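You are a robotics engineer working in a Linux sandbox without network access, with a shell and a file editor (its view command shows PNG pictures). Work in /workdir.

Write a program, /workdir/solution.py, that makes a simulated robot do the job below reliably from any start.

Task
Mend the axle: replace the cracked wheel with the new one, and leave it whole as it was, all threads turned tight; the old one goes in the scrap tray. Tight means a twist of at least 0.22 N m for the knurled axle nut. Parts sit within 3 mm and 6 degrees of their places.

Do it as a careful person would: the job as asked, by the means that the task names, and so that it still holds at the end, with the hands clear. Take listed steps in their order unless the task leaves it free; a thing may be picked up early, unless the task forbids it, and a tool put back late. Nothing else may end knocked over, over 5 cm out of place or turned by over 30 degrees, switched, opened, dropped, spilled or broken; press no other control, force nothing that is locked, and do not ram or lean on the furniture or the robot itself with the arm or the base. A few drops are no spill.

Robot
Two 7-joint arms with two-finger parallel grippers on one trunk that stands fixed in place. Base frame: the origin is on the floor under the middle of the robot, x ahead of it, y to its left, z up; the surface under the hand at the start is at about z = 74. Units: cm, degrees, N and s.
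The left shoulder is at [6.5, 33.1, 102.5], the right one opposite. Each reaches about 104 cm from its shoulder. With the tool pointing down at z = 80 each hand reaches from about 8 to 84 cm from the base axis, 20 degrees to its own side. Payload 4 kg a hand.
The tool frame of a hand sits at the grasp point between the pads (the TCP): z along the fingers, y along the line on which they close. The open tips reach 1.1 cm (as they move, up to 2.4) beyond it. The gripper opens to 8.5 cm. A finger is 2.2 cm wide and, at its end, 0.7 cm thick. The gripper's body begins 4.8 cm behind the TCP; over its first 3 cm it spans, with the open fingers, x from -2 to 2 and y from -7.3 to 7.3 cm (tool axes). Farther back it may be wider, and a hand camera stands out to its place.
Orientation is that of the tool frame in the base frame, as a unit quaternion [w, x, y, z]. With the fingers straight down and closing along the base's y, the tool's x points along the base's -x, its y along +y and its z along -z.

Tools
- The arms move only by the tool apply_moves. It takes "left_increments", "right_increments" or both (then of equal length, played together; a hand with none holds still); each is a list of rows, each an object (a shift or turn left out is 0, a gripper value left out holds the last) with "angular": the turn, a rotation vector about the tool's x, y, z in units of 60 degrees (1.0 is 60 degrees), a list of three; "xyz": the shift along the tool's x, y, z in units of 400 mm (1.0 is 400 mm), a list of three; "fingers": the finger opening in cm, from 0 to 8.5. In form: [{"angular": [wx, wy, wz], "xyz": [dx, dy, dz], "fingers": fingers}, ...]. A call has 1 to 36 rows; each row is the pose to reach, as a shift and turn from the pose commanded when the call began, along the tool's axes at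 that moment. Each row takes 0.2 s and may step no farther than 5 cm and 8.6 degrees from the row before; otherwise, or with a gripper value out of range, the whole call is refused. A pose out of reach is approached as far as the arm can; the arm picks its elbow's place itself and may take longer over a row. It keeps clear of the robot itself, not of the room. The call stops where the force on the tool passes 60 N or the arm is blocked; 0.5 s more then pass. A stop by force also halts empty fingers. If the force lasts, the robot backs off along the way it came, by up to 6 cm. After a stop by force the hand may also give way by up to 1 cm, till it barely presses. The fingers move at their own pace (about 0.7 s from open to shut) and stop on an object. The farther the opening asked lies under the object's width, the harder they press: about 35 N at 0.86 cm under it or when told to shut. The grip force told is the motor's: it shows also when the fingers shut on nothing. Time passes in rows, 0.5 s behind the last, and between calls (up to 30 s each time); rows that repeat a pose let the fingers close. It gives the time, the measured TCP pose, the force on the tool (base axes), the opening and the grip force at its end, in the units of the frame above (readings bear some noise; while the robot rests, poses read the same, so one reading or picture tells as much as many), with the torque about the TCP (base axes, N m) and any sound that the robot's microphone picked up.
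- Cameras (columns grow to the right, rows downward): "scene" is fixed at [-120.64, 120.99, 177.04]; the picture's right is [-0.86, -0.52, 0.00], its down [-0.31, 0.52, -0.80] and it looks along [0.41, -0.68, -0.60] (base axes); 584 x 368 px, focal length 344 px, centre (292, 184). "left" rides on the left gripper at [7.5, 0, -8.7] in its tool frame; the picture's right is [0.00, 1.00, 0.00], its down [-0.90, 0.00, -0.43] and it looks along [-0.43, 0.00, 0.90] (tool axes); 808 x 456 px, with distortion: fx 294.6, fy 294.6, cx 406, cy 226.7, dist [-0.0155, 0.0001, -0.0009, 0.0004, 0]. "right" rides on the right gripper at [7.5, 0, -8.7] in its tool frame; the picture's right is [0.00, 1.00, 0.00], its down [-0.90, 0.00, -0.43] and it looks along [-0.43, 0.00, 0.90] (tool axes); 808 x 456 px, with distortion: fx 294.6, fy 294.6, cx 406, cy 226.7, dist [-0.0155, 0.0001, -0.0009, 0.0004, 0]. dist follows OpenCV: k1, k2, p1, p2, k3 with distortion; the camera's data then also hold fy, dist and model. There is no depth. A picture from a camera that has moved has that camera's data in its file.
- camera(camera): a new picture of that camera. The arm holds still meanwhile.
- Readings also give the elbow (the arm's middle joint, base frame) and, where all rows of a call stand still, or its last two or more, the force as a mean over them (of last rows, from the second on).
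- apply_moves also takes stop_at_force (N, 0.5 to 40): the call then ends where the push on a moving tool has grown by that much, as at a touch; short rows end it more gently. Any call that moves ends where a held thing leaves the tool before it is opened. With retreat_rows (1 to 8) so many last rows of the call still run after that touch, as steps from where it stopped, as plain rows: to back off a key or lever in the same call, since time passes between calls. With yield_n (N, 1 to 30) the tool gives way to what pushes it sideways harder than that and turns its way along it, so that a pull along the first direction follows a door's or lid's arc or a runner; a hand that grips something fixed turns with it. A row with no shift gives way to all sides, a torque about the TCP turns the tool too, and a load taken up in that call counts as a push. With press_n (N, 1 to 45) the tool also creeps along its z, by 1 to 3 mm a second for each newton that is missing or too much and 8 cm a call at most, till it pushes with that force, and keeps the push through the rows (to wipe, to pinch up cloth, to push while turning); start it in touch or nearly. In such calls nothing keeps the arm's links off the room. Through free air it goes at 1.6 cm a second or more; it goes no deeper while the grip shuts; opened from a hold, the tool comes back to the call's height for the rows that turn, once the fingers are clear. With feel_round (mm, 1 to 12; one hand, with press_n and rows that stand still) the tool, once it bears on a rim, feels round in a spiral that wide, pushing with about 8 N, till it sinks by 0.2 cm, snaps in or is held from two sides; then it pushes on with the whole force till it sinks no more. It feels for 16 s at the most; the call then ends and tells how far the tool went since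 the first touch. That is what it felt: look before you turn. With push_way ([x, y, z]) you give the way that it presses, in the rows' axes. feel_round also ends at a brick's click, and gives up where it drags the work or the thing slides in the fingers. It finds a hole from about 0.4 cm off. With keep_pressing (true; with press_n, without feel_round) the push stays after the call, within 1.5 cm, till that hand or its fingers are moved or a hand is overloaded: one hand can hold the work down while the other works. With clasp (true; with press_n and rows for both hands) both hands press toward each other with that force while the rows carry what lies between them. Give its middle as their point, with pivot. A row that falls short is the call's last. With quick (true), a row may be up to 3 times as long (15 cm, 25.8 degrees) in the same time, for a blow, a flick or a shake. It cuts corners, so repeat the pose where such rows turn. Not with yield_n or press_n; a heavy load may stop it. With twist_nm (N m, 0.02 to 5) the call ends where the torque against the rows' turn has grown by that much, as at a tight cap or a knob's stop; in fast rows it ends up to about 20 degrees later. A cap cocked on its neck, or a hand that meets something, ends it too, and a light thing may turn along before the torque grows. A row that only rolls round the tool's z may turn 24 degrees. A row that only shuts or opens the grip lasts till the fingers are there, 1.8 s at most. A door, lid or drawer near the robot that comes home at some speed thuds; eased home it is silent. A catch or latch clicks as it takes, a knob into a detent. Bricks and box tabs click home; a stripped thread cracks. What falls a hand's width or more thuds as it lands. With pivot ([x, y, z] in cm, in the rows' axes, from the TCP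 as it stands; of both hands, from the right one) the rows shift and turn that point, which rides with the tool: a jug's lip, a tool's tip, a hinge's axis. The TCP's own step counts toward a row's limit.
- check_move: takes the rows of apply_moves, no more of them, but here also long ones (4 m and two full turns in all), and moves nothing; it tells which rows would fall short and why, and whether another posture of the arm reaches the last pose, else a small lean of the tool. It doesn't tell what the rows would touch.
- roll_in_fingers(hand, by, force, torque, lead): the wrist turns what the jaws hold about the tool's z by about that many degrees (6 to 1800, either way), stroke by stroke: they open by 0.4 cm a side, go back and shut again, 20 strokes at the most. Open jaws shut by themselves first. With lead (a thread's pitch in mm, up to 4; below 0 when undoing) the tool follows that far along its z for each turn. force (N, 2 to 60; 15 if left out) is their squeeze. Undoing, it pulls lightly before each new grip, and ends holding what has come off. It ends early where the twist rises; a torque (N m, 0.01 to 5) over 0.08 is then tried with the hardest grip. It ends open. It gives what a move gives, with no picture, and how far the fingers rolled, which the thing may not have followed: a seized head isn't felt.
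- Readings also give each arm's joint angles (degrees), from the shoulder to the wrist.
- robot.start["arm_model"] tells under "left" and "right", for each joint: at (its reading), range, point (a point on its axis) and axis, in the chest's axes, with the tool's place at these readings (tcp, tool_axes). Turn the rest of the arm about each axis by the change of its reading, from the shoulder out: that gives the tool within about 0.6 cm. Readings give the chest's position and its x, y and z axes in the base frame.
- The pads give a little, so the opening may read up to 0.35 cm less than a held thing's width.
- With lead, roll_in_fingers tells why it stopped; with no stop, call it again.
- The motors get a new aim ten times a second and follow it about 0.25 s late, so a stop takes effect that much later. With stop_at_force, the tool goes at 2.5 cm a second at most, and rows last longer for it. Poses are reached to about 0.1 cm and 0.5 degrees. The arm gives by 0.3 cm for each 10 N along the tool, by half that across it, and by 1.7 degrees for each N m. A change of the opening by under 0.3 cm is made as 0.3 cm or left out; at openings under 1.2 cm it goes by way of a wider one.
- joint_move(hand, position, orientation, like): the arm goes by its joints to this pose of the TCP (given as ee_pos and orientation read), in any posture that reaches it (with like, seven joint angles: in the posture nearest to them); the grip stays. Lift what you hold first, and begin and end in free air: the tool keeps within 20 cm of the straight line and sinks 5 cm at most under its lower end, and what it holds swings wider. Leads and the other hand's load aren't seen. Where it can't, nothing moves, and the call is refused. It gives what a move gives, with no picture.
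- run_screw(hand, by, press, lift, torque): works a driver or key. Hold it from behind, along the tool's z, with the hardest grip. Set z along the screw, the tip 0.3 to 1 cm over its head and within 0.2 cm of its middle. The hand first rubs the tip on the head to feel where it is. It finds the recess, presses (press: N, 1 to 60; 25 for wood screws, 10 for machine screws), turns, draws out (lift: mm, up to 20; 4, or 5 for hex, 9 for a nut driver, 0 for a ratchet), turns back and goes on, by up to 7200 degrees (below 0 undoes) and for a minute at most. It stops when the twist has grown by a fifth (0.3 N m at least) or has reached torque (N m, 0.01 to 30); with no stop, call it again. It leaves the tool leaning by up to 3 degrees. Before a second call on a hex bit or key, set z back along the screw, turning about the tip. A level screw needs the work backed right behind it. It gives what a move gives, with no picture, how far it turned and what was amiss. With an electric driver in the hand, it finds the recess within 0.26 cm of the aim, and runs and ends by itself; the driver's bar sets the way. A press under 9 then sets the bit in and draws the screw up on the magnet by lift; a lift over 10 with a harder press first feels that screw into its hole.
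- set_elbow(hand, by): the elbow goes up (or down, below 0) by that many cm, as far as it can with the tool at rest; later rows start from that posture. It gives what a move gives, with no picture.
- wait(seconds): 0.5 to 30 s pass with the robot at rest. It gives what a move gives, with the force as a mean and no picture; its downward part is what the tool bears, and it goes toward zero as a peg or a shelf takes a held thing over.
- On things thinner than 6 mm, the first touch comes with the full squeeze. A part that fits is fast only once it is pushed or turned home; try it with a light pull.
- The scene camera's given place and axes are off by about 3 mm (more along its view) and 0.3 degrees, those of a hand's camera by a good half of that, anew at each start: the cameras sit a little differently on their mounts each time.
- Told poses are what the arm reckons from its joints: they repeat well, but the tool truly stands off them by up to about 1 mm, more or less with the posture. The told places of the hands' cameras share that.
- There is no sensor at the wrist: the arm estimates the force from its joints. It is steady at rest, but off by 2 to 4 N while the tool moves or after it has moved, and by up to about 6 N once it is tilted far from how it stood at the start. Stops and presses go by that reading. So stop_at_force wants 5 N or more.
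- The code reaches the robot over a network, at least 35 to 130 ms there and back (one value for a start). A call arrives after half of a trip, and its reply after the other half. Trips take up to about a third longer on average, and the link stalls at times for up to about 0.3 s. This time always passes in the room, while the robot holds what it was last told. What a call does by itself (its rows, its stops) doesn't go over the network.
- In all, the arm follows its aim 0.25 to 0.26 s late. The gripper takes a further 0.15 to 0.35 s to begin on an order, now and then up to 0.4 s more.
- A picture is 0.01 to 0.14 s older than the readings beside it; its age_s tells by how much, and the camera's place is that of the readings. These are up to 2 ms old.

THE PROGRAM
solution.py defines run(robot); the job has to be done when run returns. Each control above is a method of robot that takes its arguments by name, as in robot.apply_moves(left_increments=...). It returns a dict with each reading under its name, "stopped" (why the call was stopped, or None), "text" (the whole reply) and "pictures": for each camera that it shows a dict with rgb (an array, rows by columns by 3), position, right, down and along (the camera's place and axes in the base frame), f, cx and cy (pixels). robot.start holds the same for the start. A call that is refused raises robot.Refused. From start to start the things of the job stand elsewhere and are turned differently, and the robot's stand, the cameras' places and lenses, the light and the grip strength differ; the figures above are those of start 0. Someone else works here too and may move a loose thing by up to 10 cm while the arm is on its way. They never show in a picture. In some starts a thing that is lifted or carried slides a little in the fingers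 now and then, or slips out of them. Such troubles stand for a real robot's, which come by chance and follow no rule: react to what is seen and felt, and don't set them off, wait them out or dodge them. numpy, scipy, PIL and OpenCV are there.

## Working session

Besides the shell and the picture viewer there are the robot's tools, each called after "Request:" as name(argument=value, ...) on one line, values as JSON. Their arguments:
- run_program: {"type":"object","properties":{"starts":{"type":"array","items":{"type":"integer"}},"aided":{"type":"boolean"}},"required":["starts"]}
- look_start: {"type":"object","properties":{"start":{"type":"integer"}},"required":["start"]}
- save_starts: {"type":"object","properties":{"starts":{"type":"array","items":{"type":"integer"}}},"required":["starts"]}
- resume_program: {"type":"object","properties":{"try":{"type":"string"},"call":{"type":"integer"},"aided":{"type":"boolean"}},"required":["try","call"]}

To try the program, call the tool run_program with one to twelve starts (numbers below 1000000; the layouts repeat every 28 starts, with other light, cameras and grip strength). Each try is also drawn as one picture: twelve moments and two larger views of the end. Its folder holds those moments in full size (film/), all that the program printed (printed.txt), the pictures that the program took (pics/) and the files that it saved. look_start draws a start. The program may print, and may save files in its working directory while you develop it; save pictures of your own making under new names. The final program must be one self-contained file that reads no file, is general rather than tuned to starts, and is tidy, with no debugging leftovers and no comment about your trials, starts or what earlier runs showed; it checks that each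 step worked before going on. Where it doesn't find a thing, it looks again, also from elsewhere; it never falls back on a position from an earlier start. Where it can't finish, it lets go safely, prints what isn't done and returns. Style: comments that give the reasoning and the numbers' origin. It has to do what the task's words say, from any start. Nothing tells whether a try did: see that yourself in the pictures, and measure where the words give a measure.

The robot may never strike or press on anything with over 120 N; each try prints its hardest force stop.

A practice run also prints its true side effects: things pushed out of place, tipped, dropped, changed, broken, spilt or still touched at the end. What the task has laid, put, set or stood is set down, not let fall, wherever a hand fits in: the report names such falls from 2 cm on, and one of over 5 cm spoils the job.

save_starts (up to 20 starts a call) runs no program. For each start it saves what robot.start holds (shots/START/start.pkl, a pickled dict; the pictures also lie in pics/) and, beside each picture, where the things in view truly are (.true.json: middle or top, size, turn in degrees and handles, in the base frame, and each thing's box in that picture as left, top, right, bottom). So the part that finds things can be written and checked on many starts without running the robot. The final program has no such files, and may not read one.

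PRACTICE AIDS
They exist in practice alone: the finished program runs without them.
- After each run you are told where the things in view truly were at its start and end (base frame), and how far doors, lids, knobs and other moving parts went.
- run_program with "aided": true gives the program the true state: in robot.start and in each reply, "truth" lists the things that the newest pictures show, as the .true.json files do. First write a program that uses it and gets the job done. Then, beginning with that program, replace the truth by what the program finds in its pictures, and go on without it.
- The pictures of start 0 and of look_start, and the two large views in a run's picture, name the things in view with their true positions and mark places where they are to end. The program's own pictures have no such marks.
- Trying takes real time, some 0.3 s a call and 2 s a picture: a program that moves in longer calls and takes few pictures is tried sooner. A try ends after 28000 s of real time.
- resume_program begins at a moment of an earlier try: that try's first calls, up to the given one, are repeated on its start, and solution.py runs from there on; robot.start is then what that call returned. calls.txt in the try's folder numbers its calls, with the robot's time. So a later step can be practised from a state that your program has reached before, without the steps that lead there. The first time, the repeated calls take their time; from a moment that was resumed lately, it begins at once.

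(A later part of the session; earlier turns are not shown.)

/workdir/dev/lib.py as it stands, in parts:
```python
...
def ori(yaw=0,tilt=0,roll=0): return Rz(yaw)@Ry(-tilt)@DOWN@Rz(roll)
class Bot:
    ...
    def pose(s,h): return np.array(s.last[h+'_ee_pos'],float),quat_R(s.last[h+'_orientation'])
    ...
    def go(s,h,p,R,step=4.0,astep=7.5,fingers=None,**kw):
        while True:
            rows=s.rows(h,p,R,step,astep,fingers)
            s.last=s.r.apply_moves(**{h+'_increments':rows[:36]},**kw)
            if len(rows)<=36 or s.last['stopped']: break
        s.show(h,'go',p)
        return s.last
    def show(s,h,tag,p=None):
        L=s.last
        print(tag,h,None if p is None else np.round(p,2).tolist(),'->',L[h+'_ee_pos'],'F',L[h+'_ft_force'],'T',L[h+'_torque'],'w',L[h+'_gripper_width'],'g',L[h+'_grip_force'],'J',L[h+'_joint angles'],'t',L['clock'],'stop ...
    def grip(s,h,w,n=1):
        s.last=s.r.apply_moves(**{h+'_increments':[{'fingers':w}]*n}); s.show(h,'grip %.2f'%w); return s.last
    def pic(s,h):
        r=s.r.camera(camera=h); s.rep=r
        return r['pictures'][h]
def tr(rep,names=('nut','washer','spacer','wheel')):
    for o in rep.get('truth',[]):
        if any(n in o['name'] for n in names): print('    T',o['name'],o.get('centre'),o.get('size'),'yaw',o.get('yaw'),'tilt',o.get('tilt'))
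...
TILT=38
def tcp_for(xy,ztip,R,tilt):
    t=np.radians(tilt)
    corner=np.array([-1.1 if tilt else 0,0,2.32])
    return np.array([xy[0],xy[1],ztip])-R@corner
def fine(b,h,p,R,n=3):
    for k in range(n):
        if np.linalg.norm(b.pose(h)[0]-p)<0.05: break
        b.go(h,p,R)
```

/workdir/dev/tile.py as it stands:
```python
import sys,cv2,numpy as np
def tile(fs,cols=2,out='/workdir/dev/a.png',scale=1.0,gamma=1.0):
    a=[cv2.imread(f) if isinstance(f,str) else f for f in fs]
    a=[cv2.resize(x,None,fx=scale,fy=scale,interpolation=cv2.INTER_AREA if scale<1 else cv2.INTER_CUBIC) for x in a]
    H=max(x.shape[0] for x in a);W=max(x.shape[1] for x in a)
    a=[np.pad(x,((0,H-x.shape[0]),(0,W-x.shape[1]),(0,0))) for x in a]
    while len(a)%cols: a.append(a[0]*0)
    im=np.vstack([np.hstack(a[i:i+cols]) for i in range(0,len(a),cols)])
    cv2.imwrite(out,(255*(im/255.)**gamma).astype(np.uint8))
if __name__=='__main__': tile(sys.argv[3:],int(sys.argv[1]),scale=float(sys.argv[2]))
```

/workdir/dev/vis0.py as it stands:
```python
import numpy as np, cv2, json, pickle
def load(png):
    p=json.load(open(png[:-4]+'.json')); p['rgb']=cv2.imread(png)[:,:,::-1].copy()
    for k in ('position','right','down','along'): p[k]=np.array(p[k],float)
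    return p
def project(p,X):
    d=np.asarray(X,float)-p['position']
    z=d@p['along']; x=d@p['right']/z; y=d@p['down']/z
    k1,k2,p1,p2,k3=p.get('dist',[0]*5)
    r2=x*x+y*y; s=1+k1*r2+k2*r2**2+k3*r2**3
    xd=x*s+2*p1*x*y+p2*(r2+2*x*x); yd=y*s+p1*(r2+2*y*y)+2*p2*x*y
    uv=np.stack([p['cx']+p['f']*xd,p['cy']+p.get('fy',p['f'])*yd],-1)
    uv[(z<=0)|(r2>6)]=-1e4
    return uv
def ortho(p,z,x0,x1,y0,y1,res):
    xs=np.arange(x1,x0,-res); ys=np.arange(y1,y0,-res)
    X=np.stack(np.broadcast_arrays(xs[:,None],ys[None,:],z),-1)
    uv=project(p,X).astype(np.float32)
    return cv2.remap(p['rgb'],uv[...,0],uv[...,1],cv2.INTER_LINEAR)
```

View /workdir/dev/a.png

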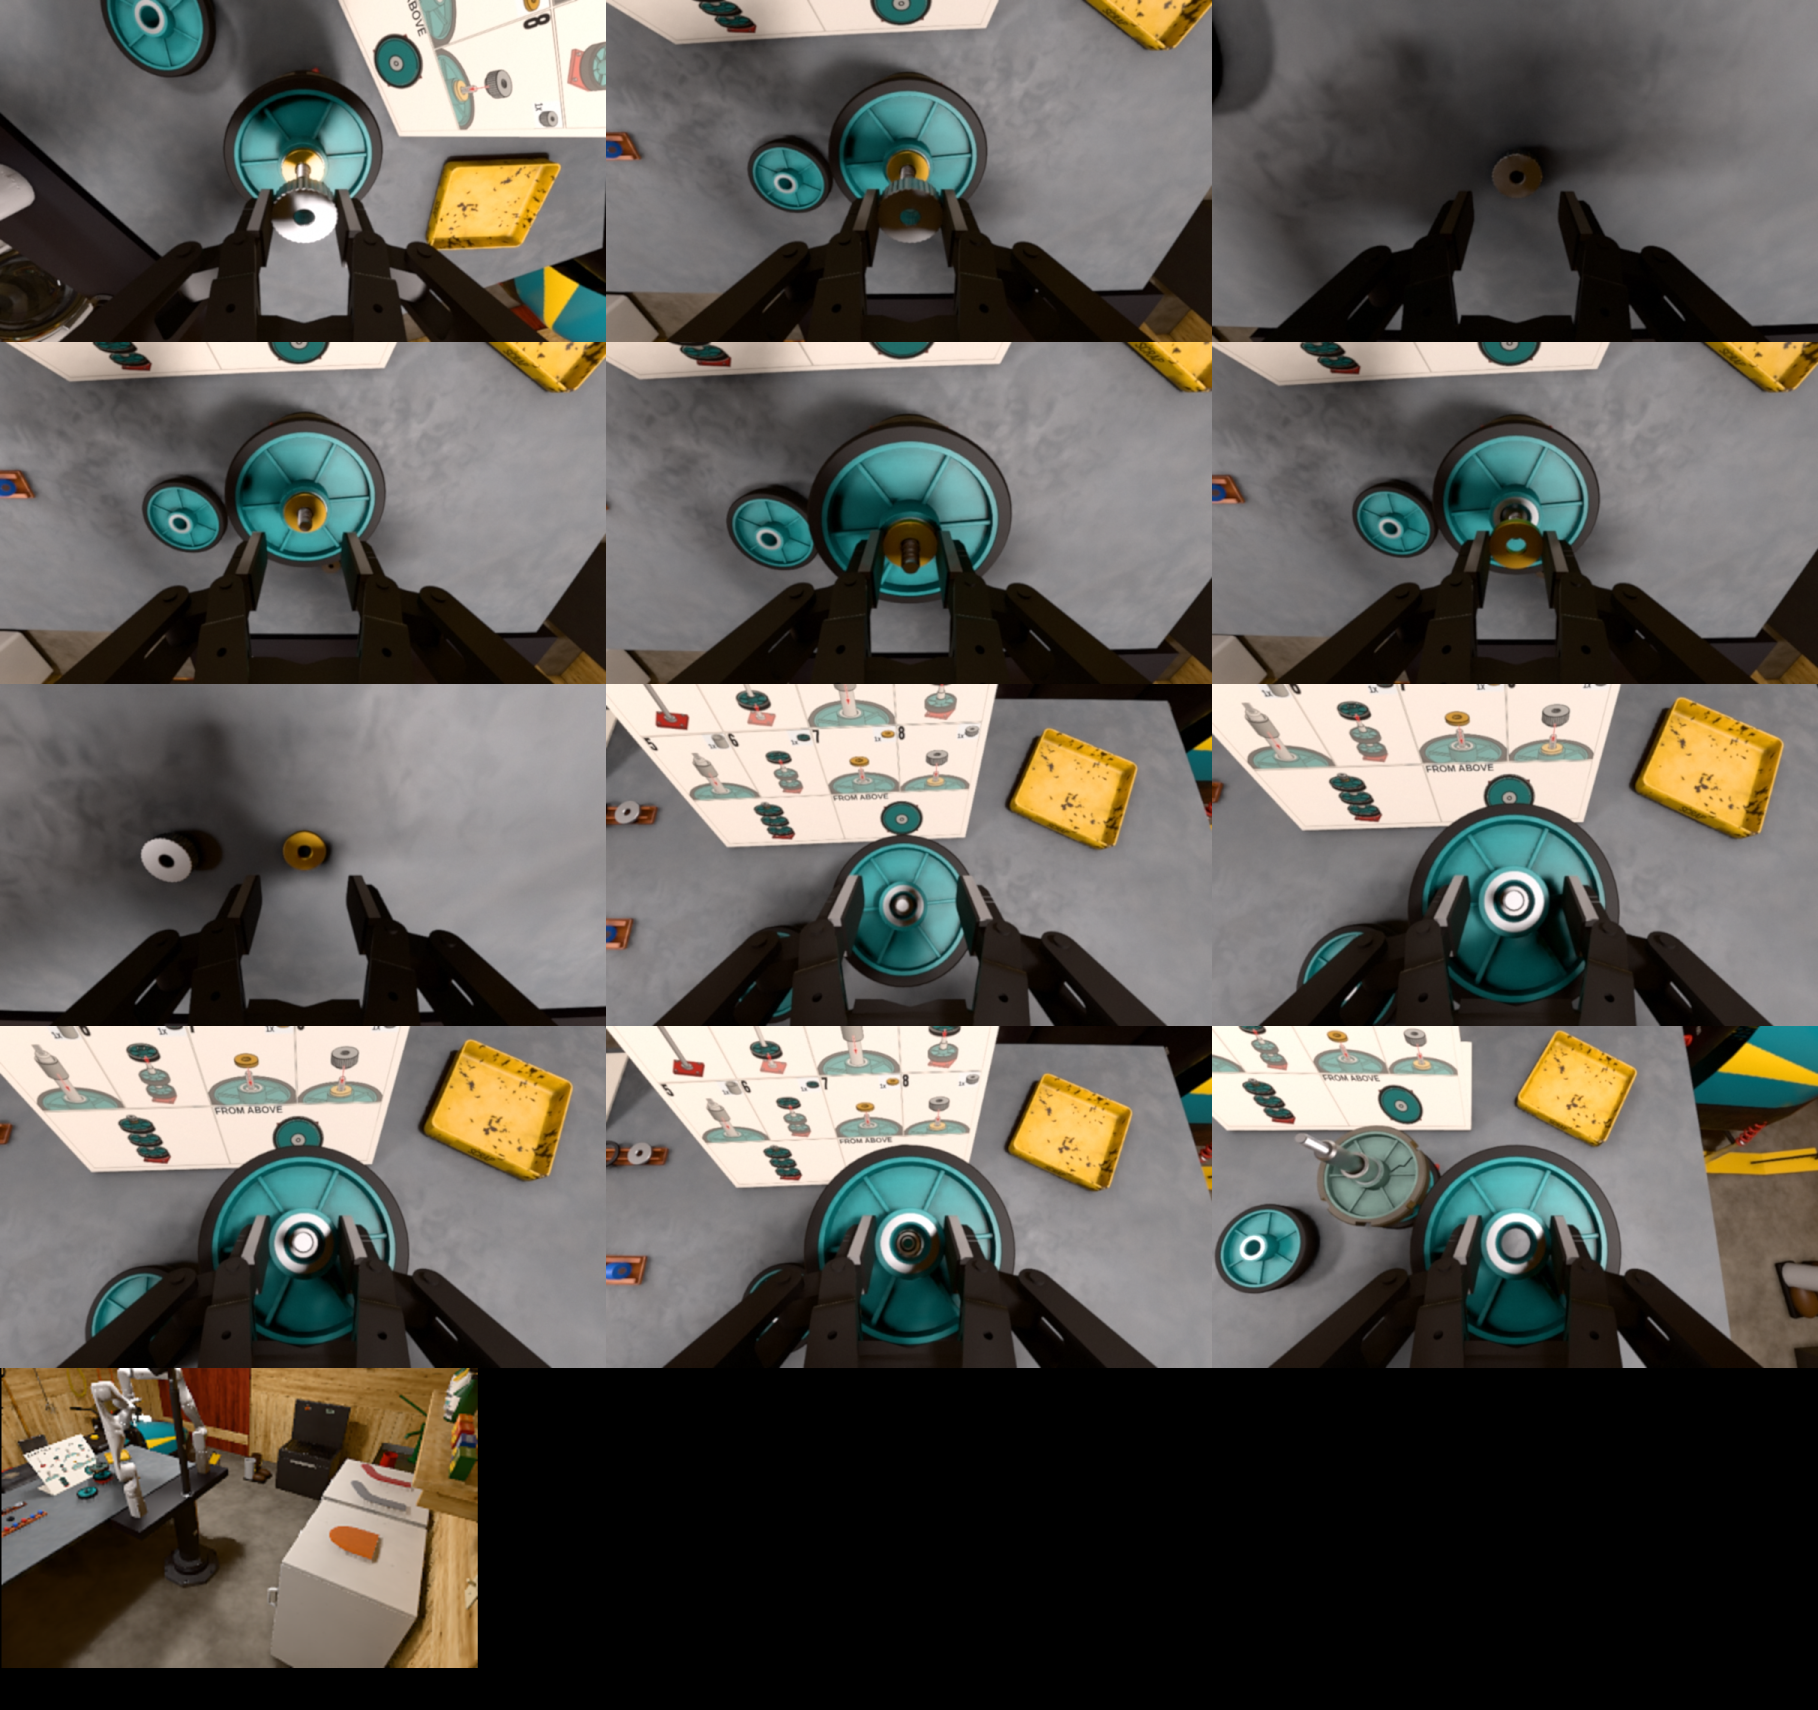

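```bash
cd /workdir; python3 - <<'E'
s=open('dev/lib.py').read()
s=s.replace("""        while True:
            rows=s.rows(h,p,R,step,astep,fingers)""","""        for _ in range(3):
            s.n+=1
            if s.n>250: raise RuntimeError('call guard')
            rows=s.rows(h,p,R,step,astep,fingers)""")
s=s.replace("'stop',L['stopped'])","'stop',(L['stopped'] or '')[:60])")
open('dev/lib.py','w').write(s)
E
grep -n "while" dev/lib.py; awk '$2>180 && $2<189' runs/010_start0/calls.txt
cat dev/lib.py > solution.py; cat >> solution.py <<'E'
def on(rep,name):
    print('    T',[(o['name'][:7],o['centre'],o['tilt']) for o in rep.get('truth',[]) if name in o['name'] and 'centre' in o and o['centre'][2]>82])
def run(robot):
    b=Bot(robot)
    h='left'
    ax=np.array([60,17.])
    b.go('right',[28,-50,115],ori(-40,0,0))
    T=ori(0,TILT,-180)
    b.pic(h)
    def trial(name,off,zt,zlow,zfoot):
        hi=zt+96.0-zfoot
        q=tcp_for(ax+off,hi,T,TILT); b.go(h,q,T); fine(b,h,q,T,1)
        print('== offset',off)
        b.go(h,tcp_for(ax+off,zlow,T,TILT),T,step=.4,stop_at_force=12); on(b.last,name)
        p,R=b.pose(h)
        b.go(h,p+[0,0,q[2]-p[2]],T,step=1); on(b.last,name)
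    for off in ([0,.15],[0,-.3],[.3,0]): trial('wheel',np.array(off),91.9,93.5,88.8)
    def park(zt,w,name,spot,zput):
        b.go(h,tcp_for(spot,zt+96.5-zput,T,TILT),T)
        b.go(h,tcp_for(spot,zt+75-zput,T,TILT),T); b.pic(h)
        b.go(h,tcp_for(spot,zt+73-zput,T,TILT),T,step=.3,stop_at_force=6); tr(b.last,[name])
        b.grip(h,w+1.6)
        b.go(h,tcp_for(spot,81,T,TILT),T); b.pic(h)
        b.go(h,tcp_for(spot,97,T,TILT),T)
    def take(zt,w,name,zput):
        b.go(h,tcp_for(ax,97,T,TILT),T,fingers=w+1.6); b.pic(h)
        q=tcp_for(ax,zt,T,TILT)
        b.go(h,q,T,step=.5,stop_at_force=8); fine(b,h,q,T,1); b.pic(h)
        b.grip(h,0)
        b.go(h,tcp_for(ax,zt+96.5-zput,T,TILT),T,step=.5,stop_at_force=15); b.pic(h); on(b.rep,name)
    park(91.9,3.8,'wheel',[52,-8],88.8)
    take(86.9,3.0,'spacer',86.6)
    for off in ([0,.15],[.3,0]): trial('spacer',np.array(off),86.9,90,86.6)
    park(86.9,3.0,'spacer',[64,-2],86.6)
    take(85.3,3.8,'cracked',82.2)
E
```

```text
87 180.4 s apply_moves
88 180.5 s camera
89 182.3 s apply_moves
90 182.4 s camera
91 186.3 s apply_moves
92 186.4 s camera
93 188.4 s apply_moves
```

Request:
resume_program(try="010_start0", call=92, aided=true)

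```text
start 0: the program ran to its end; ended at 274 s after 53 calls; force stops 0; side effects: axle worn is still touched; picture: runs/011_start0/film.png
truly, at the start (base frame, cm): wheel middle [60.0, 17.0, 77.8], turned -90.0 degrees; wheel middle [50.6, 36.4, 76.2], turned 62.0 degrees; wheel middle [60.0, 17.0, 91.0], turned -90.0 degrees; brass axle washer middle [60.0, 17.0, 93.4], turned -90.0 degrees; knurled axle nut middle [60.0, 17.0, 94.5], turned -90.0 degrees; cracked wheel middle [60.0, 17.0, 84.4], turned -90.0 degrees; scrap tray top [81.0, -13.6, 74.4], turned -117.0 degrees
truly, at the end (base frame, cm): wheel middle [60.0, 17.0, 77.8], turned -90.0 degrees; wheel middle [50.6, 36.4, 76.2], turned 62.0 degrees; axle spacer middle [64.1, -2.1, 75.1], turned -85.0 degrees; wheel middle [51.8, -8.0, 76.2], turned -84.0 degrees; cracked wheel middle [60.0, 16.9, 98.6], turned -87.0 degrees; scrap tray top [81.0, -13.6, 74.4], turned -117.0 degrees; axle leaflet middle [80.6, 28.1, 87.3], turned -88.0 degrees
 ]
go left [59.74, 17.0, 92.51] -> [59.74, 17.0, 95.75] F [1.3, 0.5, 0.9] T [0.02, 0.13, -0.2] w 3.0 g 35.2 J [19.2, 21.7, -7.4, 111.9, 60.2, 21.0, -77.8] t 246.6 stop stopped in row 11 (left hand): the force on the tool changed
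    T [('axle sp', [60.3, 16.9, 94.1], 3)]
go left [59.74, 17.0, 98.81] -> [59.79, 17.09, 98.78] F [2.2, 1.4, 1.7] T [-0.18, 0.33, -0.19] w 3.0 g 34.4 J [12.7, 19.3, -14.6, 108.4, 49.4, 25.6, -65.1] t 248.0 stop 
    T [('axle sp', [60.4, 17.0, 97.1], 4)]
go left [63.44, -2.0, 99.31] -> [63.42, -2.04, 99.25] F [2.2, 1.3, 0.8] T [-0.15, 0.17, -0.25] w 3.0 g 34.7 J [33.5, 35.4, -15.1, 81.0, 50.7, 46.4, -74.5] t 249.6 stop 
go left [63.44, -2.0, 77.81] -> [63.45, -2.02, 77.84] F [1.1, 1.3, 1.4] T [-0.21, 0.21, -0.05] w 3.0 g 34.9 J [45.0, 53.0, 4.5, 91.6, 74.9, 22.1, -110.9] t 251.6 stop 
go left [63.44, -2.0, 75.81] -> [63.58, -2.07, 76.86] F [1.7, 1.3, 1.9] T [-0.26, 0.19, -0.1] w 3.0 g 34.5 J [45.6, 54.2, 5.7, 91.3, 76.0, 21.1, -112.7] t 253.6 stop stopped in row 7 (left hand): the force on the tool changed 
    T axle spacer [64.1, -2.1, 75.2] [3.0, 3.0, 2.2] yaw -86.0 tilt 3
grip 4.60 left None -> [63.56, -2.08, 76.85] F [1.4, 1.2, 1.3] T [-0.2, 0.33, -0.08] w 4.65 g 0.1 J [45.6, 54.3, 5.5, 91.1, 75.4, 21.6, -112.5] t 255.0 stop 
go left [63.44, -2.0, 83.51] -> [63.31, -1.9, 83.4] F [1.0, 0.8, 1.7] T [-0.24, 0.19, -0.1] w 4.65 g 0.0 J [41.6, 47.1, -1.2, 90.9, 66.7, 28.0, -99.4] t 256.1 stop 
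go left [63.44, -2.0, 99.51] -> [63.49, -2.01, 99.62] F [2.6, 1.7, 2.2] T [-0.36, 0.36, -0.33] w 4.65 g 0.1 J [32.8, 35.1, -15.6, 80.6, 49.6, 46.3, -72.7] t 257.8 stop 
go left [59.44, 17.0, 99.51] -> [59.39, 17.07, 99.51] F [0.5, 0.7, 1.5] T [-0.06, 0.12, -0.07] w 5.43 g 0.0 J [15.0, 18.2, -12.6, 108.8, 49.2, 26.1, -65.6] t 259.4 stop 
go left [59.44, 17.0, 87.81] -> [59.51, 16.87, 87.78] F [1.6, 0.0, 1.3] T [-0.07, 0.24, -0.02] w 5.43 g 0.0 J [30.0, 30.4, 6.7, 117.5, 102.8, 12.3, -124.6] t 264.9 stop 
go left [59.44, 17.0, 87.81] -> [59.46, 16.96, 87.79] F [1.6, -0.2, 1.4] T [0.03, 0.17, 0.04] w 5.43 g 0.0 J [29.7, 30.3, 6.4, 117.7, 103.4, 12.4, -125.0] t 265.7 stop 
grip 0.00 left None -> [59.49, 17.08, 87.82] F [0.9, 0.1, 1.0] T [-0.07, -0.09, -0.08] w 3.99 g 34.3 J [28.7, 30.2, 5.4, 118.0, 105.8, 12.7, -127.1] t 267.8 stop 
go left [59.44, 17.0, 102.11] -> [59.48, 16.98, 102.07] F [0.7, 0.8, -0.2] T [-0.13, 0.25, -0.03] w 3.99 g 33.7 J [11.9, 16.5, -16.0, 105.7, 42.7, 30.0, -58.3] t 274.3 stop 
    T [('cracked', [60.0, 16.9, 98.6], 0)]
```

```bash
cd /workdir; cat runs/011_start0/printed.txt | sed 's/ T \[[-0-9][^]]*\]//; s/go left//; s/stopped in row//;s/(left hand): the force on the tool change.*//' | cut -c1-170 | grep -v 'T wheel \[60.0, 17.0, 77.8\|T wheel \[50.6'
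```

```text
go right [28, -50, 115] -> [27.98, -50.01, 115.08] F [1.0, 2.3, 0.2] w 8.52 g 0.2 J [-21.7, -5.5, 14.2, 92.3, 1.4, 93.0, 176.1] t 189.6 stop 
 [59.44, 17.15, 101.61] -> [59.47, 17.2, 101.59] F [1.0, 0.4, -0.2] w 3.96 g 34.9 J [9.1, 17.0, -19.4, 106.3, 45.6, 30.0, -60.7] t 190.5 stop 
 [59.44, 17.15, 101.61] -> [59.48, 17.17, 101.62] F [1.2, 0.4, -0.3] w 3.96 g 34.9 J [9.7, 16.9, -18.9, 106.5, 46.7, 29.8, -61.8] t 191.3 stop 
== offset [0.   0.15]
 [59.44, 17.15, 96.01] -> [59.46, 17.06, 95.97] F [3.2, -0.2, 0.2] w 3.96 g 34.3 J [16.2, 21.4, -11.0, 111.5, 58.6, 22.6, -75.5] t 195.0 stop 
    T [('wheel', [60.0, 17.0, 92.5], 1), ('cracked', [60.0, 17.0, 84.4], 0)]
 [59.46, 17.06, 101.61] -> [59.34, 17.21, 101.62] F [1.0, 1.1, -1.0] w 3.96 g 34.6 J [10.2, 16.7, -18.1, 106.9, 46.3, 29.3, -61.6] t 196.9 stop 
    T [('wheel', [59.9, 17.1, 98.1], 2), ('cracked', [60.0, 17.0, 84.4], 0)]
 [59.44, 16.7, 101.61] -> [59.41, 16.56, 101.62] F [1.3, 1.1, -0.2] w 3.96 g 34.5 J [11.5, 17.1, -17.8, 106.3, 46.9, 30.1, -63.0] t 197.7 stop 
 [59.44, 16.7, 101.61] -> [59.49, 16.77, 101.62] F [1.3, 0.6, -0.5] w 3.96 g 35.3 J [10.2, 17.3, -18.8, 105.6, 45.1, 30.8, -60.3] t 198.5 stop 
== offset [ 0.  -0.3]
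 [59.44, 16.7, 96.01] -> [59.49, 16.96, 95.98] F [0.7, 4.2, -0.1] w 3.96 g 34.9 J [17.0, 21.6, -10.8, 111.6, 60.9, 23.0, -78.4] t 202.2 stop 
    T [('wheel', [60.0, 17.0, 92.5], 1), ('cracked', [60.0, 17.0, 84.4], 0)]
 [59.49, 16.96, 101.61] -> [59.4, 16.77, 101.62] F [1.2, 1.6, -2.0] w 3.96 g 34.4 J [10.3, 16.9, -18.7, 106.8, 47.1, 29.4, -62.7] t 204.0 stop 
    T [('wheel', [60.0, 16.7, 98.1], 0), ('cracked', [60.0, 17.0, 84.4], 0)]
 [59.74, 17.0, 101.61] -> [59.78, 16.95, 101.66] F [0.4, 1.8, -2.3] w 3.96 g 34.7 J [9.3, 17.6, -19.5, 105.2, 45.2, 30.8, -60.1] t 204.8 stop 
 [59.74, 17.0, 101.61] -> [59.79, 16.99, 101.53] F [-0.1, 1.3, -2.5] w 3.96 g 34.7 J [10.3, 17.5, -18.5, 105.9, 46.8, 30.2, -62.3] t 205.6 stop 
== offset [0.3 0. ]
 [59.74, 17.0, 96.01] -> [59.58, 17.05, 96.11] F [-0.6, 1.8, 0.8] w 3.96 g 34.8 J [17.3, 21.3, -9.7, 111.8, 60.2, 22.0, -77.3] t 209.0 stop 
    T [('wheel', [60.0, 17.0, 92.6], 3), ('cracked', [60.0, 17.0, 84.4], 0)]
 [59.58, 17.05, 101.61] -> [59.73, 17.05, 101.55] F [1.3, 0.8, -1.3] w 3.96 g 34.8 J [10.1, 17.3, -18.3, 105.8, 45.4, 30.0, -60.5] t 210.8 stop 
    T [('wheel', [60.2, 17.0, 98.1], 4), ('cracked', [60.0, 17.0, 84.4], 0)]
 [51.44, -8.0, 102.11] -> [51.37, -8.01, 101.97] F [1.8, 1.1, -2.1] w 3.96 g 34.6 J [44.7, 30.3, -19.8, 85.3, 52.8, 57.1, -87.0] t 212.8 stop 
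 [51.44, -8.0, 80.61] -> [51.48, -7.95, 80.63] F [-0.2, 0.6, -0.7] w 3.96 g 34.7 J [52.2, 47.8, -7.5, 98.1, 76.9, 37.2, -121.6] t 214.6 stop 
 [51.44, -8.0, 78.61] -> [51.49, -8.04, 79.77] F [0.5, 0.3, 1.6] w 3.96 g 34.6 J [53.2, 49.0, -6.5, 98.1, 78.6, 37.2, -124.0] t 216.5 stop  6 
    T wheel [52.0, -8.1, 76.3] [13.1, 13.1, 4.4] yaw -84.0 tilt 3
    T cracked wheel [60.0, 17.0, 84.4] [13.1, 13.1, 4.4] yaw -87.0 tilt 0
grip 5.40 left None -> [51.54, -7.99, 79.77] F [0.3, -0.1, 1.7] w 5.4 g 0.0 J [52.5, 48.9, -7.1, 97.7, 77.3, 37.2, -122.2] t 217.7 stop 
 [51.44, -8.0, 83.51] -> [51.43, -7.93, 83.54] F [0.3, 0.6, 1.3] w 5.4 g 0.0 J [51.5, 44.8, -9.0, 97.5, 72.8, 39.6, -116.9] t 218.6 stop 
 [51.44, -8.0, 99.51] -> [51.41, -8.03, 99.41] F [1.7, 0.8, 1.1] w 5.4 g 0.1 J [46.1, 31.7, -17.5, 87.6, 54.2, 54.1, -89.7] t 220.2 stop 
 [59.44, 17.0, 99.51] -> [59.37, 16.95, 99.4] F [0.5, 1.8, 0.8] w 4.59 g 0.1 J [12.6, 18.5, -15.6, 108.7, 50.4, 26.7, -66.6] t 222.9 stop 
 [59.44, 17.0, 89.41] -> [59.49, 17.01, 89.43] F [0.3, 1.1, 0.9] w 4.59 g 0.0 J [27.6, 28.1, 4.0, 116.8, 90.6, 12.8, -111.2] t 228.4 stop 
 [59.44, 17.0, 89.41] -> [59.46, 17.02, 89.42] F [0.3, 0.8, 0.7] w 4.59 g 0.1 J [27.8, 28.2, 3.9, 116.7, 89.9, 13.3, -111.0] t 229.5 stop 
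grip 0.00 left None -> [59.45, 17.01, 89.41] F [0.2, 0.8, 0.9] w 3.0 g 34.6 J [27.8, 28.2, 3.9, 116.7, 89.8, 13.3, -111.0] t 230.8 stop 
 [59.44, 17.0, 99.31] -> [59.4, 16.98, 99.35] F [0.3, 0.8, 0.4] w 3.0 g 34.9 J [12.5, 18.5, -15.7, 108.8, 50.8, 26.7, -66.9] t 235.4 stop 
    T [('axle sp', [60.0, 17.0, 97.7], 0)]
 [59.44, 17.15, 98.81] -> [59.45, 17.16, 98.78] F [0.1, 0.9, 1.1] w 3.0 g 34.9 J [13.0, 19.1, -15.1, 109.0, 51.7, 26.5, -67.6] t 236.3 stop 
== offset [0.   0.15]
 [59.44, 17.15, 92.51] -> [59.43, 17.11, 92.47] F [2.1, 0.1, 2.0] w 3.0 g 35.3 J [24.1, 24.5, -0.9, 115.0, 72.4, 16.3, -91.5] t 240.1 stop 
    T [('axle sp', [60.0, 17.1, 90.8], 0)]
 [59.43, 17.11, 98.81] -> [59.41, 17.05, 98.85] F [1.9, -0.4, 1.5] w 3.0 g 35.1 J [14.2, 18.8, -13.5, 109.6, 52.1, 25.3, -68.6] t 242.1 stop 
    T [('axle sp', [60.0, 17.0, 97.1], 0)]
 [59.74, 17.0, 98.81] -> [59.73, 17.14, 98.78] F [1.5, 0.0, 0.9] w 3.0 g 35.0 J [14.0, 19.2, -13.7, 108.9, 51.8, 25.8, -67.9] t 242.9 stop 
 [59.74, 17.0, 98.81] -> [59.71, 16.9, 98.79] F [1.2, -0.3, 1.2] w 3.0 g 35.2 J [14.3, 19.3, -13.6, 108.8, 51.8, 26.0, -68.1] t 243.7 stop 
== offset [0.3 0. ]
 [59.74, 17.0, 92.51] -> [59.74, 17.0, 95.75] F [1.3, 0.5, 0.9] w 3.0 g 35.2 J [19.2, 21.7, -7.4, 111.9, 60.2, 21.0, -77.8] t 246.6 stop  11 
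    T [('axle sp', [60.3, 16.9, 94.1], 3)]
 [59.74, 17.0, 98.81] -> [59.79, 17.09, 98.78] F [2.2, 1.4, 1.7] w 3.0 g 34.4 J [12.7, 19.3, -14.6, 108.4, 49.4, 25.6, -65.1] t 248.0 stop 
    T [('axle sp', [60.4, 17.0, 97.1], 4)]
 [63.44, -2.0, 99.31] -> [63.42, -2.04, 99.25] F [2.2, 1.3, 0.8] w 3.0 g 34.7 J [33.5, 35.4, -15.1, 81.0, 50.7, 46.4, -74.5] t 249.6 stop 
 [63.44, -2.0, 77.81] -> [63.45, -2.02, 77.84] F [1.1, 1.3, 1.4] w 3.0 g 34.9 J [45.0, 53.0, 4.5, 91.6, 74.9, 22.1, -110.9] t 251.6 stop 
 [63.44, -2.0, 75.81] -> [63.58, -2.07, 76.86] F [1.7, 1.3, 1.9] w 3.0 g 34.5 J [45.6, 54.2, 5.7, 91.3, 76.0, 21.1, -112.7] t 253.6 stop  7 
    T axle spacer [64.1, -2.1, 75.2] [3.0, 3.0, 2.2] yaw -86.0 tilt 3
grip 4.60 left None -> [63.56, -2.08, 76.85] F [1.4, 1.2, 1.3] w 4.65 g 0.1 J [45.6, 54.3, 5.5, 91.1, 75.4, 21.6, -112.5] t 255.0 stop 
 [63.44, -2.0, 83.51] -> [63.31, -1.9, 83.4] F [1.0, 0.8, 1.7] w 4.65 g 0.0 J [41.6, 47.1, -1.2, 90.9, 66.7, 28.0, -99.4] t 256.1 stop 
 [63.44, -2.0, 99.51] -> [63.49, -2.01, 99.62] F [2.6, 1.7, 2.2] w 4.65 g 0.1 J [32.8, 35.1, -15.6, 80.6, 49.6, 46.3, -72.7] t 257.8 stop 
 [59.44, 17.0, 99.51] -> [59.39, 17.07, 99.51] F [0.5, 0.7, 1.5] w 5.43 g 0.0 J [15.0, 18.2, -12.6, 108.8, 49.2, 26.1, -65.6] t 259.4 stop 
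 [59.44, 17.0, 87.81] -> [59.51, 16.87, 87.78] F [1.6, 0.0, 1.3] w 5.43 g 0.0 J [30.0, 30.4, 6.7, 117.5, 102.8, 12.3, -124.6] t 264.9 stop 
 [59.44, 17.0, 87.81] -> [59.46, 16.96, 87.79] F [1.6, -0.2, 1.4] w 5.43 g 0.0 J [29.7, 30.3, 6.4, 117.7, 103.4, 12.4, -125.0] t 265.7 stop 
grip 0.00 left None -> [59.49, 17.08, 87.82] F [0.9, 0.1, 1.0] w 3.99 g 34.3 J [28.7, 30.2, 5.4, 118.0, 105.8, 12.7, -127.1] t 267.8 stop 
 [59.44, 17.0, 102.11] -> [59.48, 16.98, 102.07] F [0.7, 0.8, -0.2] w 3.99 g 33.7 J [11.9, 16.5, -16.0, 105.7, 42.7, 30.0, -58.3] t 274.3 stop 
    T [('cracked', [60.0, 16.9, 98.6], 0)]
```

```bash
cd /workdir/runs/011_start0; ls pics/*left.png; python3 - <<'E'
import sys,glob; sys.path.insert(0,'/workdir/dev')
from tile import *
fs=sorted(glob.glob('pics/*left.png'))[1:]
tile([cv2.imread(f)[130:456,230:580] for f in fs],4,scale=1.35)
E
```

```text
pics/117_left.png
pics/119_left.png
pics/136_left.png
pics/140_left.png
pics/144_left.png
pics/147_left.png
pics/151_left.png
pics/162_left.png
pics/166_left.png
pics/169_left.png
pics/173_left.png
pics/176_left.png
```

View /workdir/dev/a.png

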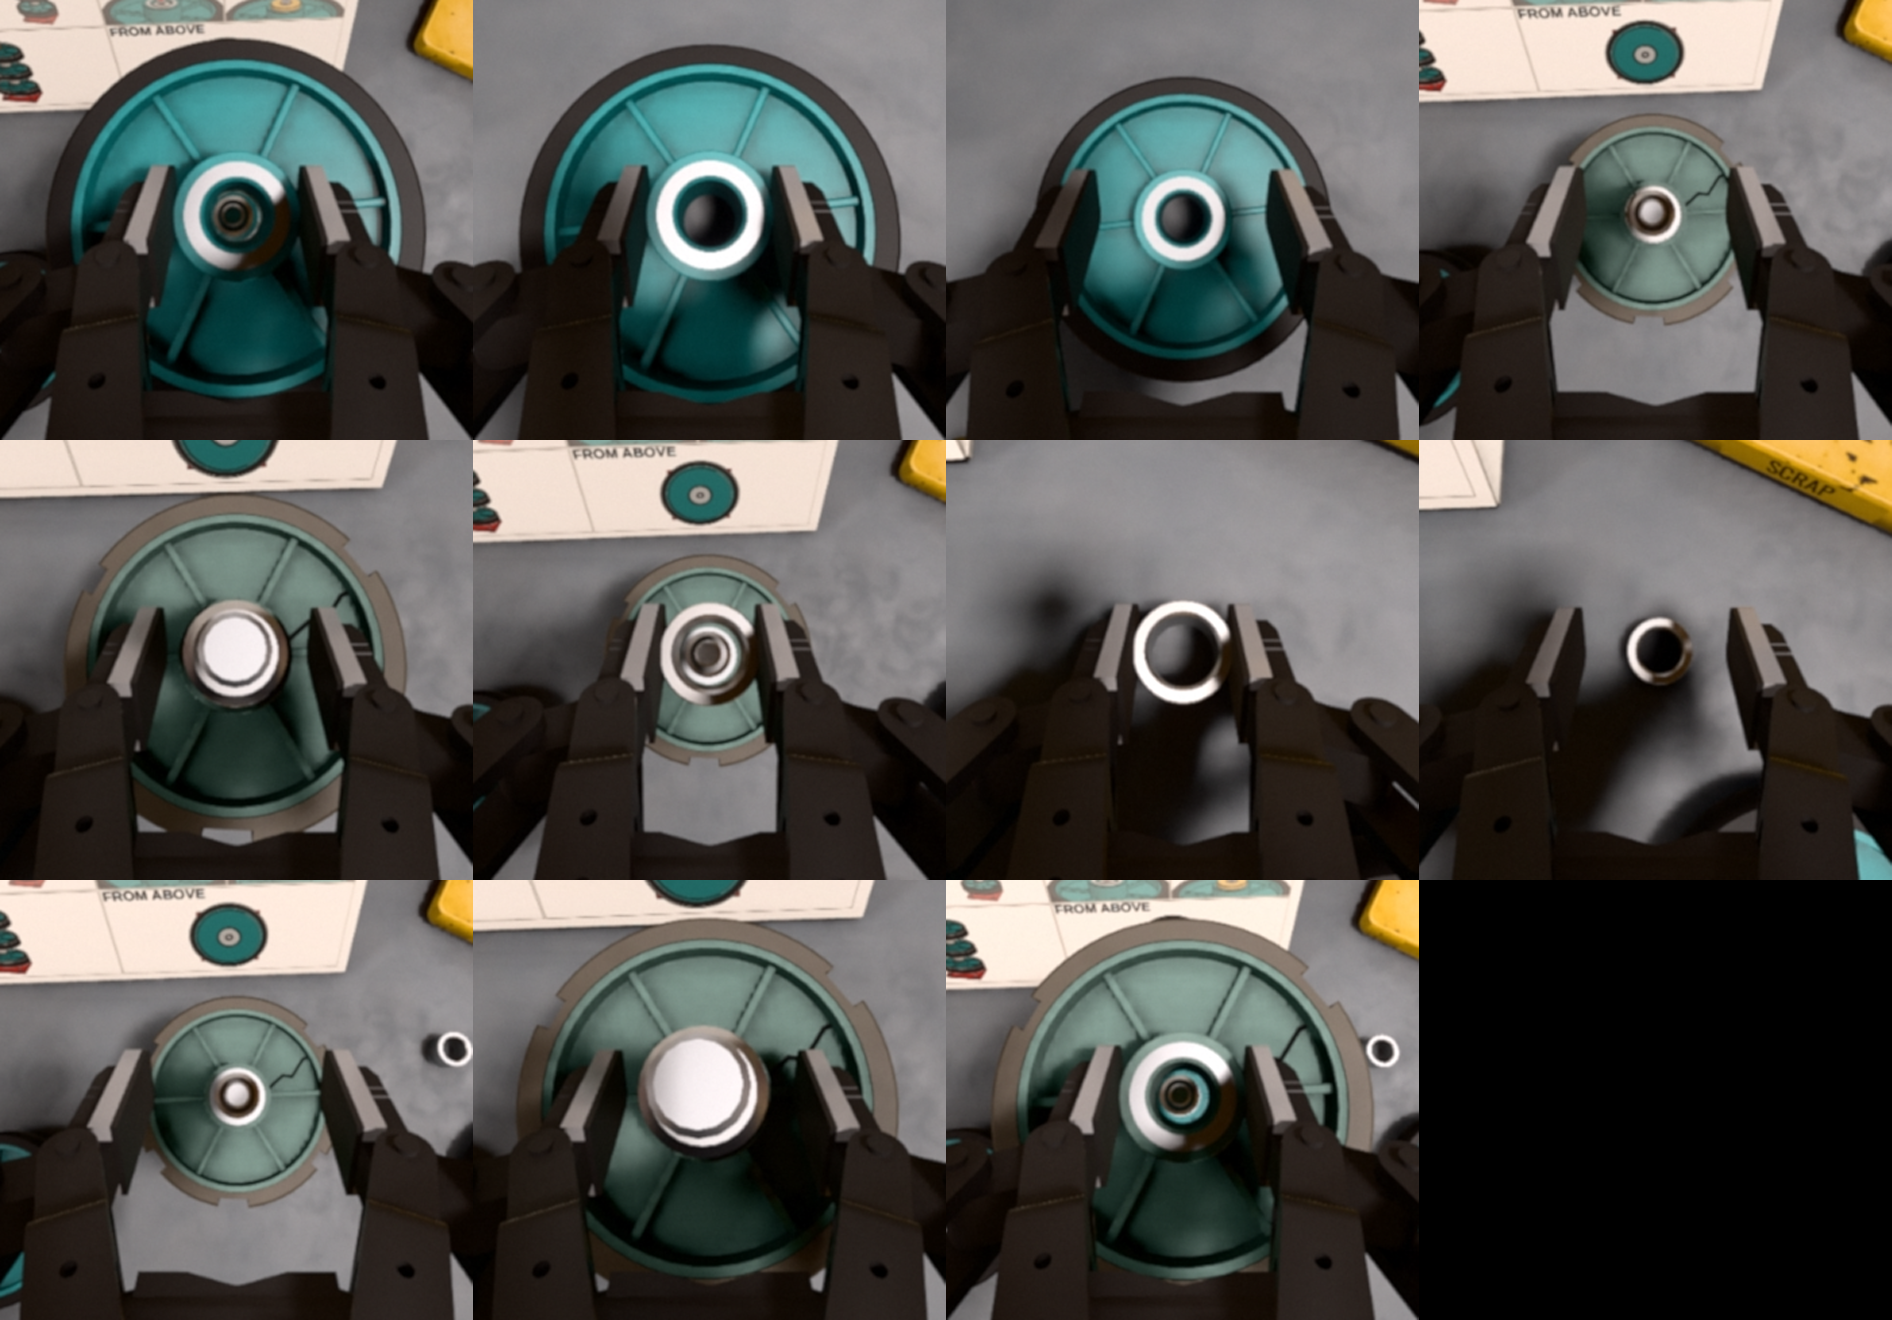

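```bash
cd /workdir; cat > dev/prof.py <<'E'
import sys; sys.path.insert(0,'/workdir/dev')
from vis0 import *
from scipy.optimize import minimize
from scipy.signal import find_peaks
def polar(p,c,rs,ang):
    X=np.stack([c[0]+rs[None]*np.cos(ang)[:,None],c[1]+rs[None]*np.sin(ang)[:,None],np.full((len(ang),len(rs)),c[2])],-1)
    uv=project(p,X).astype(np.float32)
    return cv2.remap(p['rgb'].astype(np.float32),uv[...,0],uv[...,1],cv2.INTER_CUBIC)
def prof(png,c,r0,r1,a0=-180,a1=180,fit=None):
    p=load(png); ang=np.radians(np.arange(a0,a1,2.)); rs=np.arange(r0,r1,.01)
    fr=np.arange(*(fit or (r0,r1)),.02)
    def cost(d):
        P=polar(p,[c[0]+d[0],c[1]+d[1],c[2]],fr,np.radians(np.arange(0,360,3.)))
        g=np.sqrt((np.diff(P,axis=1)**2).sum(2)).clip(0,25).mean(0); return -(g**2).sum()
    best=min(((cost([x,y]),x,y) for x in np.arange(-.4,.41,.08) for y in np.arange(-.4,.41,.08)))
    d=minimize(cost,best[1:],method='Nelder-Mead',options=dict(initial_simplex=np.array(best[1:])+[[0,0],[.03,0],[0,.03]])).x
    P=polar(p,[c[0]+d[0],c[1]+d[1],c[2]],rs,ang)
    g=np.sqrt((np.diff(P,axis=1)**2).sum(2)); g=np.median(g,0); m=np.median(P,0)
    pk,_=find_peaks(g,height=.7,prominence=.4)
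    print(png[-24:],'cam',p['position'],'dist %.2f'%(p['position'][2]-c[2]),'off',d.round(3))
    print('    ',[(round(float(rs[k])+.005,2),round(float(g[k]),1),'+' if m[min(k+5,len(m)-1)].sum()>m[max(k-5,0)].sum() else '-') for k in pk])
if __name__=='__main__':
    import glob
    R='/workdir/runs/'
    f10=sorted(glob.glob(R+'010*/pics/*left.png')); f11=sorted(glob.glob(R+'011*/pics/*left.png'))
    print('rim (z guess 92.1)')
    for f in f10[7:9]: prof(f,[60,17,92.1],4.5,7.2,-50,50,fit=(5,6))
    prof(R+'004_start0/pics/005_left.png',[60,17,92.1],4.5,7.2,-50,50,fit=(5,6))
    prof(R+'003_start0/pics/021_left.png',[50.6,36.4,77.3],4.5,7.2,fit=(5,6))
    prof(R+'003_start0/pics/009_left.png',[60,17,92.1],4.5,7.2,fit=(5,6))
    print('hub')
    for f in f10[7:9]: prof(f,[60,17,93.2],.2,2.4,fit=(1.3,1.8))
    prof(f11[3],[51.9,-8,78.4],.2,2.4,fit=(1,1.8))
    prof(R+'003_start0/pics/021_left.png',[50.6,36.4,78.4],.2,2.4,fit=(1,1.8))
    print('cracked')
    for f in f11[4:6]+f11[9:11]: prof(f,[60,17,85.5],4.5,7.2,-50,50,fit=(5,6))
    print('spacer')
    prof(f11[8],[64.1,-2.1,76.2],.5,2); prof(f11[6],[60,17,98.8],.5,2,fit=(1,1.7));prof(f11[4],[60,17,88.8],.5,2,fit=(1.2,1.7))
    print('nut')
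    prof(R+'004_start0/pics/005_left.png',[60,17,95.3],.2,2.2); prof(R+'003_start0/pics/009_left.png',[60,17,95.3],.2,2.2); prof(f10[2],[40,11.9,75.6],.2,2.2);prof(f10[0],[60,17,99.3],.2,2.2)
    print('washer')
    prof(f10[6],[40.2,2,74.5],.2,2.2); prof(f10[5],[60.1,17,97.05],.2,2.2); prof(f10[3],[60,17,93.7],.2,2.2,fit=(1.3,1.8))
    print('tip')
    prof(f11[5],[60,17,95.3],.2,.8); prof(f10[8],[60,17,95.3],.2,.6);
E
python3 dev/prof.py
```

```text
rim (z guess 92.1)
start0/pics/108_left.png cam [ 60.03  16.52 111.93] dist 19.83 off [0.169 0.186]
     [(5.02, 6.2, '-'), (5.29, 9.0, '+'), (5.64, 9.5, '-'), (6.37, 2.4, '+'), (6.51, 10.4, '+')]
start0/pics/113_left.png cam [ 60.02  17.08 105.95] dist 13.85 off [0.158 0.16 ]
     [(4.95, 8.3, '-'), (5.3, 11.9, '+'), (5.61, 12.9, '-'), (6.47, 20.2, '+')]
start0/pics/005_left.png cam [ 60.15  16.99 112.46] dist 20.36 off [0.187 0.197]
     [(5.04, 7.8, '-'), (5.27, 10.6, '+'), (5.6, 10.1, '-'), (6.35, 2.5, '+'), (6.49, 12.1, '+')]
start0/pics/021_left.png cam [50.64 36.55 94.33] dist 17.03 off [-0.209  0.041]
     [(4.98, 4.5, '-'), (5.26, 10.4, '+'), (5.61, 11.3, '-'), (6.35, 2.8, '-'), (6.46, 8.7, '+')]
start0/pics/009_left.png cam [ 52.38  16.97 107.74] dist 15.64 off [-0.257  0.096]
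     [(4.71, 1.3, '-'), (5.23, 7.5, '+'), (5.55, 9.6, '-'), (6.31, 5.9, '-'), (6.4, 8.5, '+')]
hub
start0/pics/108_left.png cam [ 60.03  16.52 111.93] dist 18.73 off [ 0.065 -0.119]
     [(0.23, 6.0, '-'), (0.95, 4.8, '-'), (1.22, 2.5, '+'), (1.39, 5.4, '+'), (1.76, 2.4, '+')]
start0/pics/113_left.png cam [ 60.02  17.08 105.95] dist 12.75 off [0.161 0.147]
     [(0.51, 22.5, '-'), (0.6, 19.0, '+'), (0.83, 28.0, '-'), (1.06, 6.8, '+'), (1.18, 28.0, '+'), (1.69, 18.5, '-'), (2.0, 8.4, '-')]
start0/pics/140_left.png cam [51.89 -7.87 94.98] dist 16.58 off [0.104 0.117]
     [(0.85, 2.6, '+'), (1.15, 18.6, '+'), (1.69, 13.0, '-'), (1.99, 7.1, '-')]
start0/pics/021_left.png cam [50.64 36.55 94.33] dist 15.93 off [-0.202  0.037]
     [(0.82, 3.4, '+'), (1.16, 18.6, '+'), (1.68, 13.3, '-'), (1.97, 6.4, '-')]
cracked
start0/pics/144_left.png cam [ 59.93  17.02 110.89] dist 25.39 off [0.211 0.206]
     [(5.08, 5.8, '-'), (5.27, 7.9, '+'), (5.58, 3.5, '-'), (6.33, 2.9, '-'), (6.52, 3.5, '+')]
start0/pics/147_left.png cam [ 60.01  17.08 100.86] dist 15.36 off [0.179 0.155]
     [(5.0, 8.7, '-'), (5.29, 11.8, '+'), (5.58, 6.4, '-'), (5.7, 2.7, '+'), (6.38, 4.3, '-'), (6.5, 5.4, '+'), (7.16, 1.0, '+')]
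start0/pics/169_left.png cam [ 59.96  17.11 110.99] dist 25.49 off [0.212 0.208]
     [(5.06, 5.9, '-'), (5.26, 8.3, '+'), (5.58, 3.5, '-'), (6.34, 2.9, '-'), (6.55, 3.8, '+')]
start0/pics/173_left.png cam [59.98 16.98 99.29] dist 13.79 off [0.165 0.153]
     [(4.97, 9.7, '-'), (5.29, 13.9, '+'), (5.61, 7.8, '-'), (5.69, 3.6, '+'), (6.41, 3.8, '-'), (6.5, 6.7, '+'), (6.86, 1.1, '+'), (7.02, 1.1, '-')]
spacer
start0/pics/166_left.png cam [63.89 -1.85 94.88] dist 18.68 off [0.231 0.147]
     [(1.1, 12.4, '+'), (1.14, 11.3, '+'), (1.5, 12.1, '-'), (1.52, 11.9, '-'), (1.85, 1.2, '+')]
start0/pics/151_left.png cam [ 59.95  17.08 110.85] dist 12.05 off [0.126 0.072]
     [(0.58, 11.8, '+'), (0.63, 17.5, '+'), (0.77, 9.8, '-'), (0.8, 11.0, '-'), (0.91, 13.2, '-'), (1.15, 22.2, '+'), (1.49, 19.2, '-')]
start0/pics/144_left.png cam [ 59.93  17.02 110.89] dist 22.09 off [0.219 0.205]
     [(0.64, 8.4, '-'), (0.71, 8.4, '-'), (0.96, 6.1, '+'), (1.22, 11.7, '+'), (1.55, 8.4, '-')]
nut
start0/pics/005_left.png cam [ 60.15  16.99 112.46] dist 17.16 off [0.172 0.168]
     [(0.45, 23.4, '-'), (0.59, 22.8, '+'), (1.77, 16.3, '-')]
start0/pics/009_left.png cam [ 52.38  16.97 107.74] dist 12.44 off [-0.241  0.101]
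     [(0.23, 2.2, '-'), (0.33, 2.2, '-'), (0.5, 3.3, '-'), (0.56, 3.1, '+'), (1.74, 8.0, '+')]
start0/pics/085_left.png cam [47.58 12.06 89.69] dist 14.09 off [0.327 0.16 ]
     [(0.52, 4.6, '+'), (1.81, 2.7, '-')]
start0/pics/075_left.png cam [ 63.75  23.49 108.76] dist 9.46 off [0.118 0.17 ]
     [(0.57, 21.6, '+'), (1.77, 13.8, '-')]
washer
start0/pics/104_left.png cam [47.56  2.11 89.71] dist 15.21 off [0.327 0.085]
     [(0.52, 7.1, '+'), (1.62, 4.9, '-')]
start0/pics/097_left.png cam [ 67.56  17.01 107.66] dist 10.61 off [0.337 0.108]
     [(0.48, 9.2, '-'), (1.67, 4.7, '-'), (1.82, 2.3, '-')]
start0/pics/088_left.png cam [ 67.55  17.24 108.41] dist 14.71 off [0.31  0.157]
     [(0.38, 3.3, '-'), (0.45, 3.1, '-'), (0.54, 2.8, '-'), (1.61, 7.4, '+')]
tip
start0/pics/147_left.png cam [ 60.01  17.08 100.86] dist 5.56 off [0.137 0.106]
     [(0.44, 43.7, '-'), (0.51, 42.2, '+'), (0.6, 37.3, '-'), (0.71, 12.9, '-')]
start0/pics/113_left.png cam [ 60.02  17.08 105.95] dist 10.65 off [0.151 0.137]
     [(0.43, 28.0, '-'), (0.51, 24.2, '+')]
```

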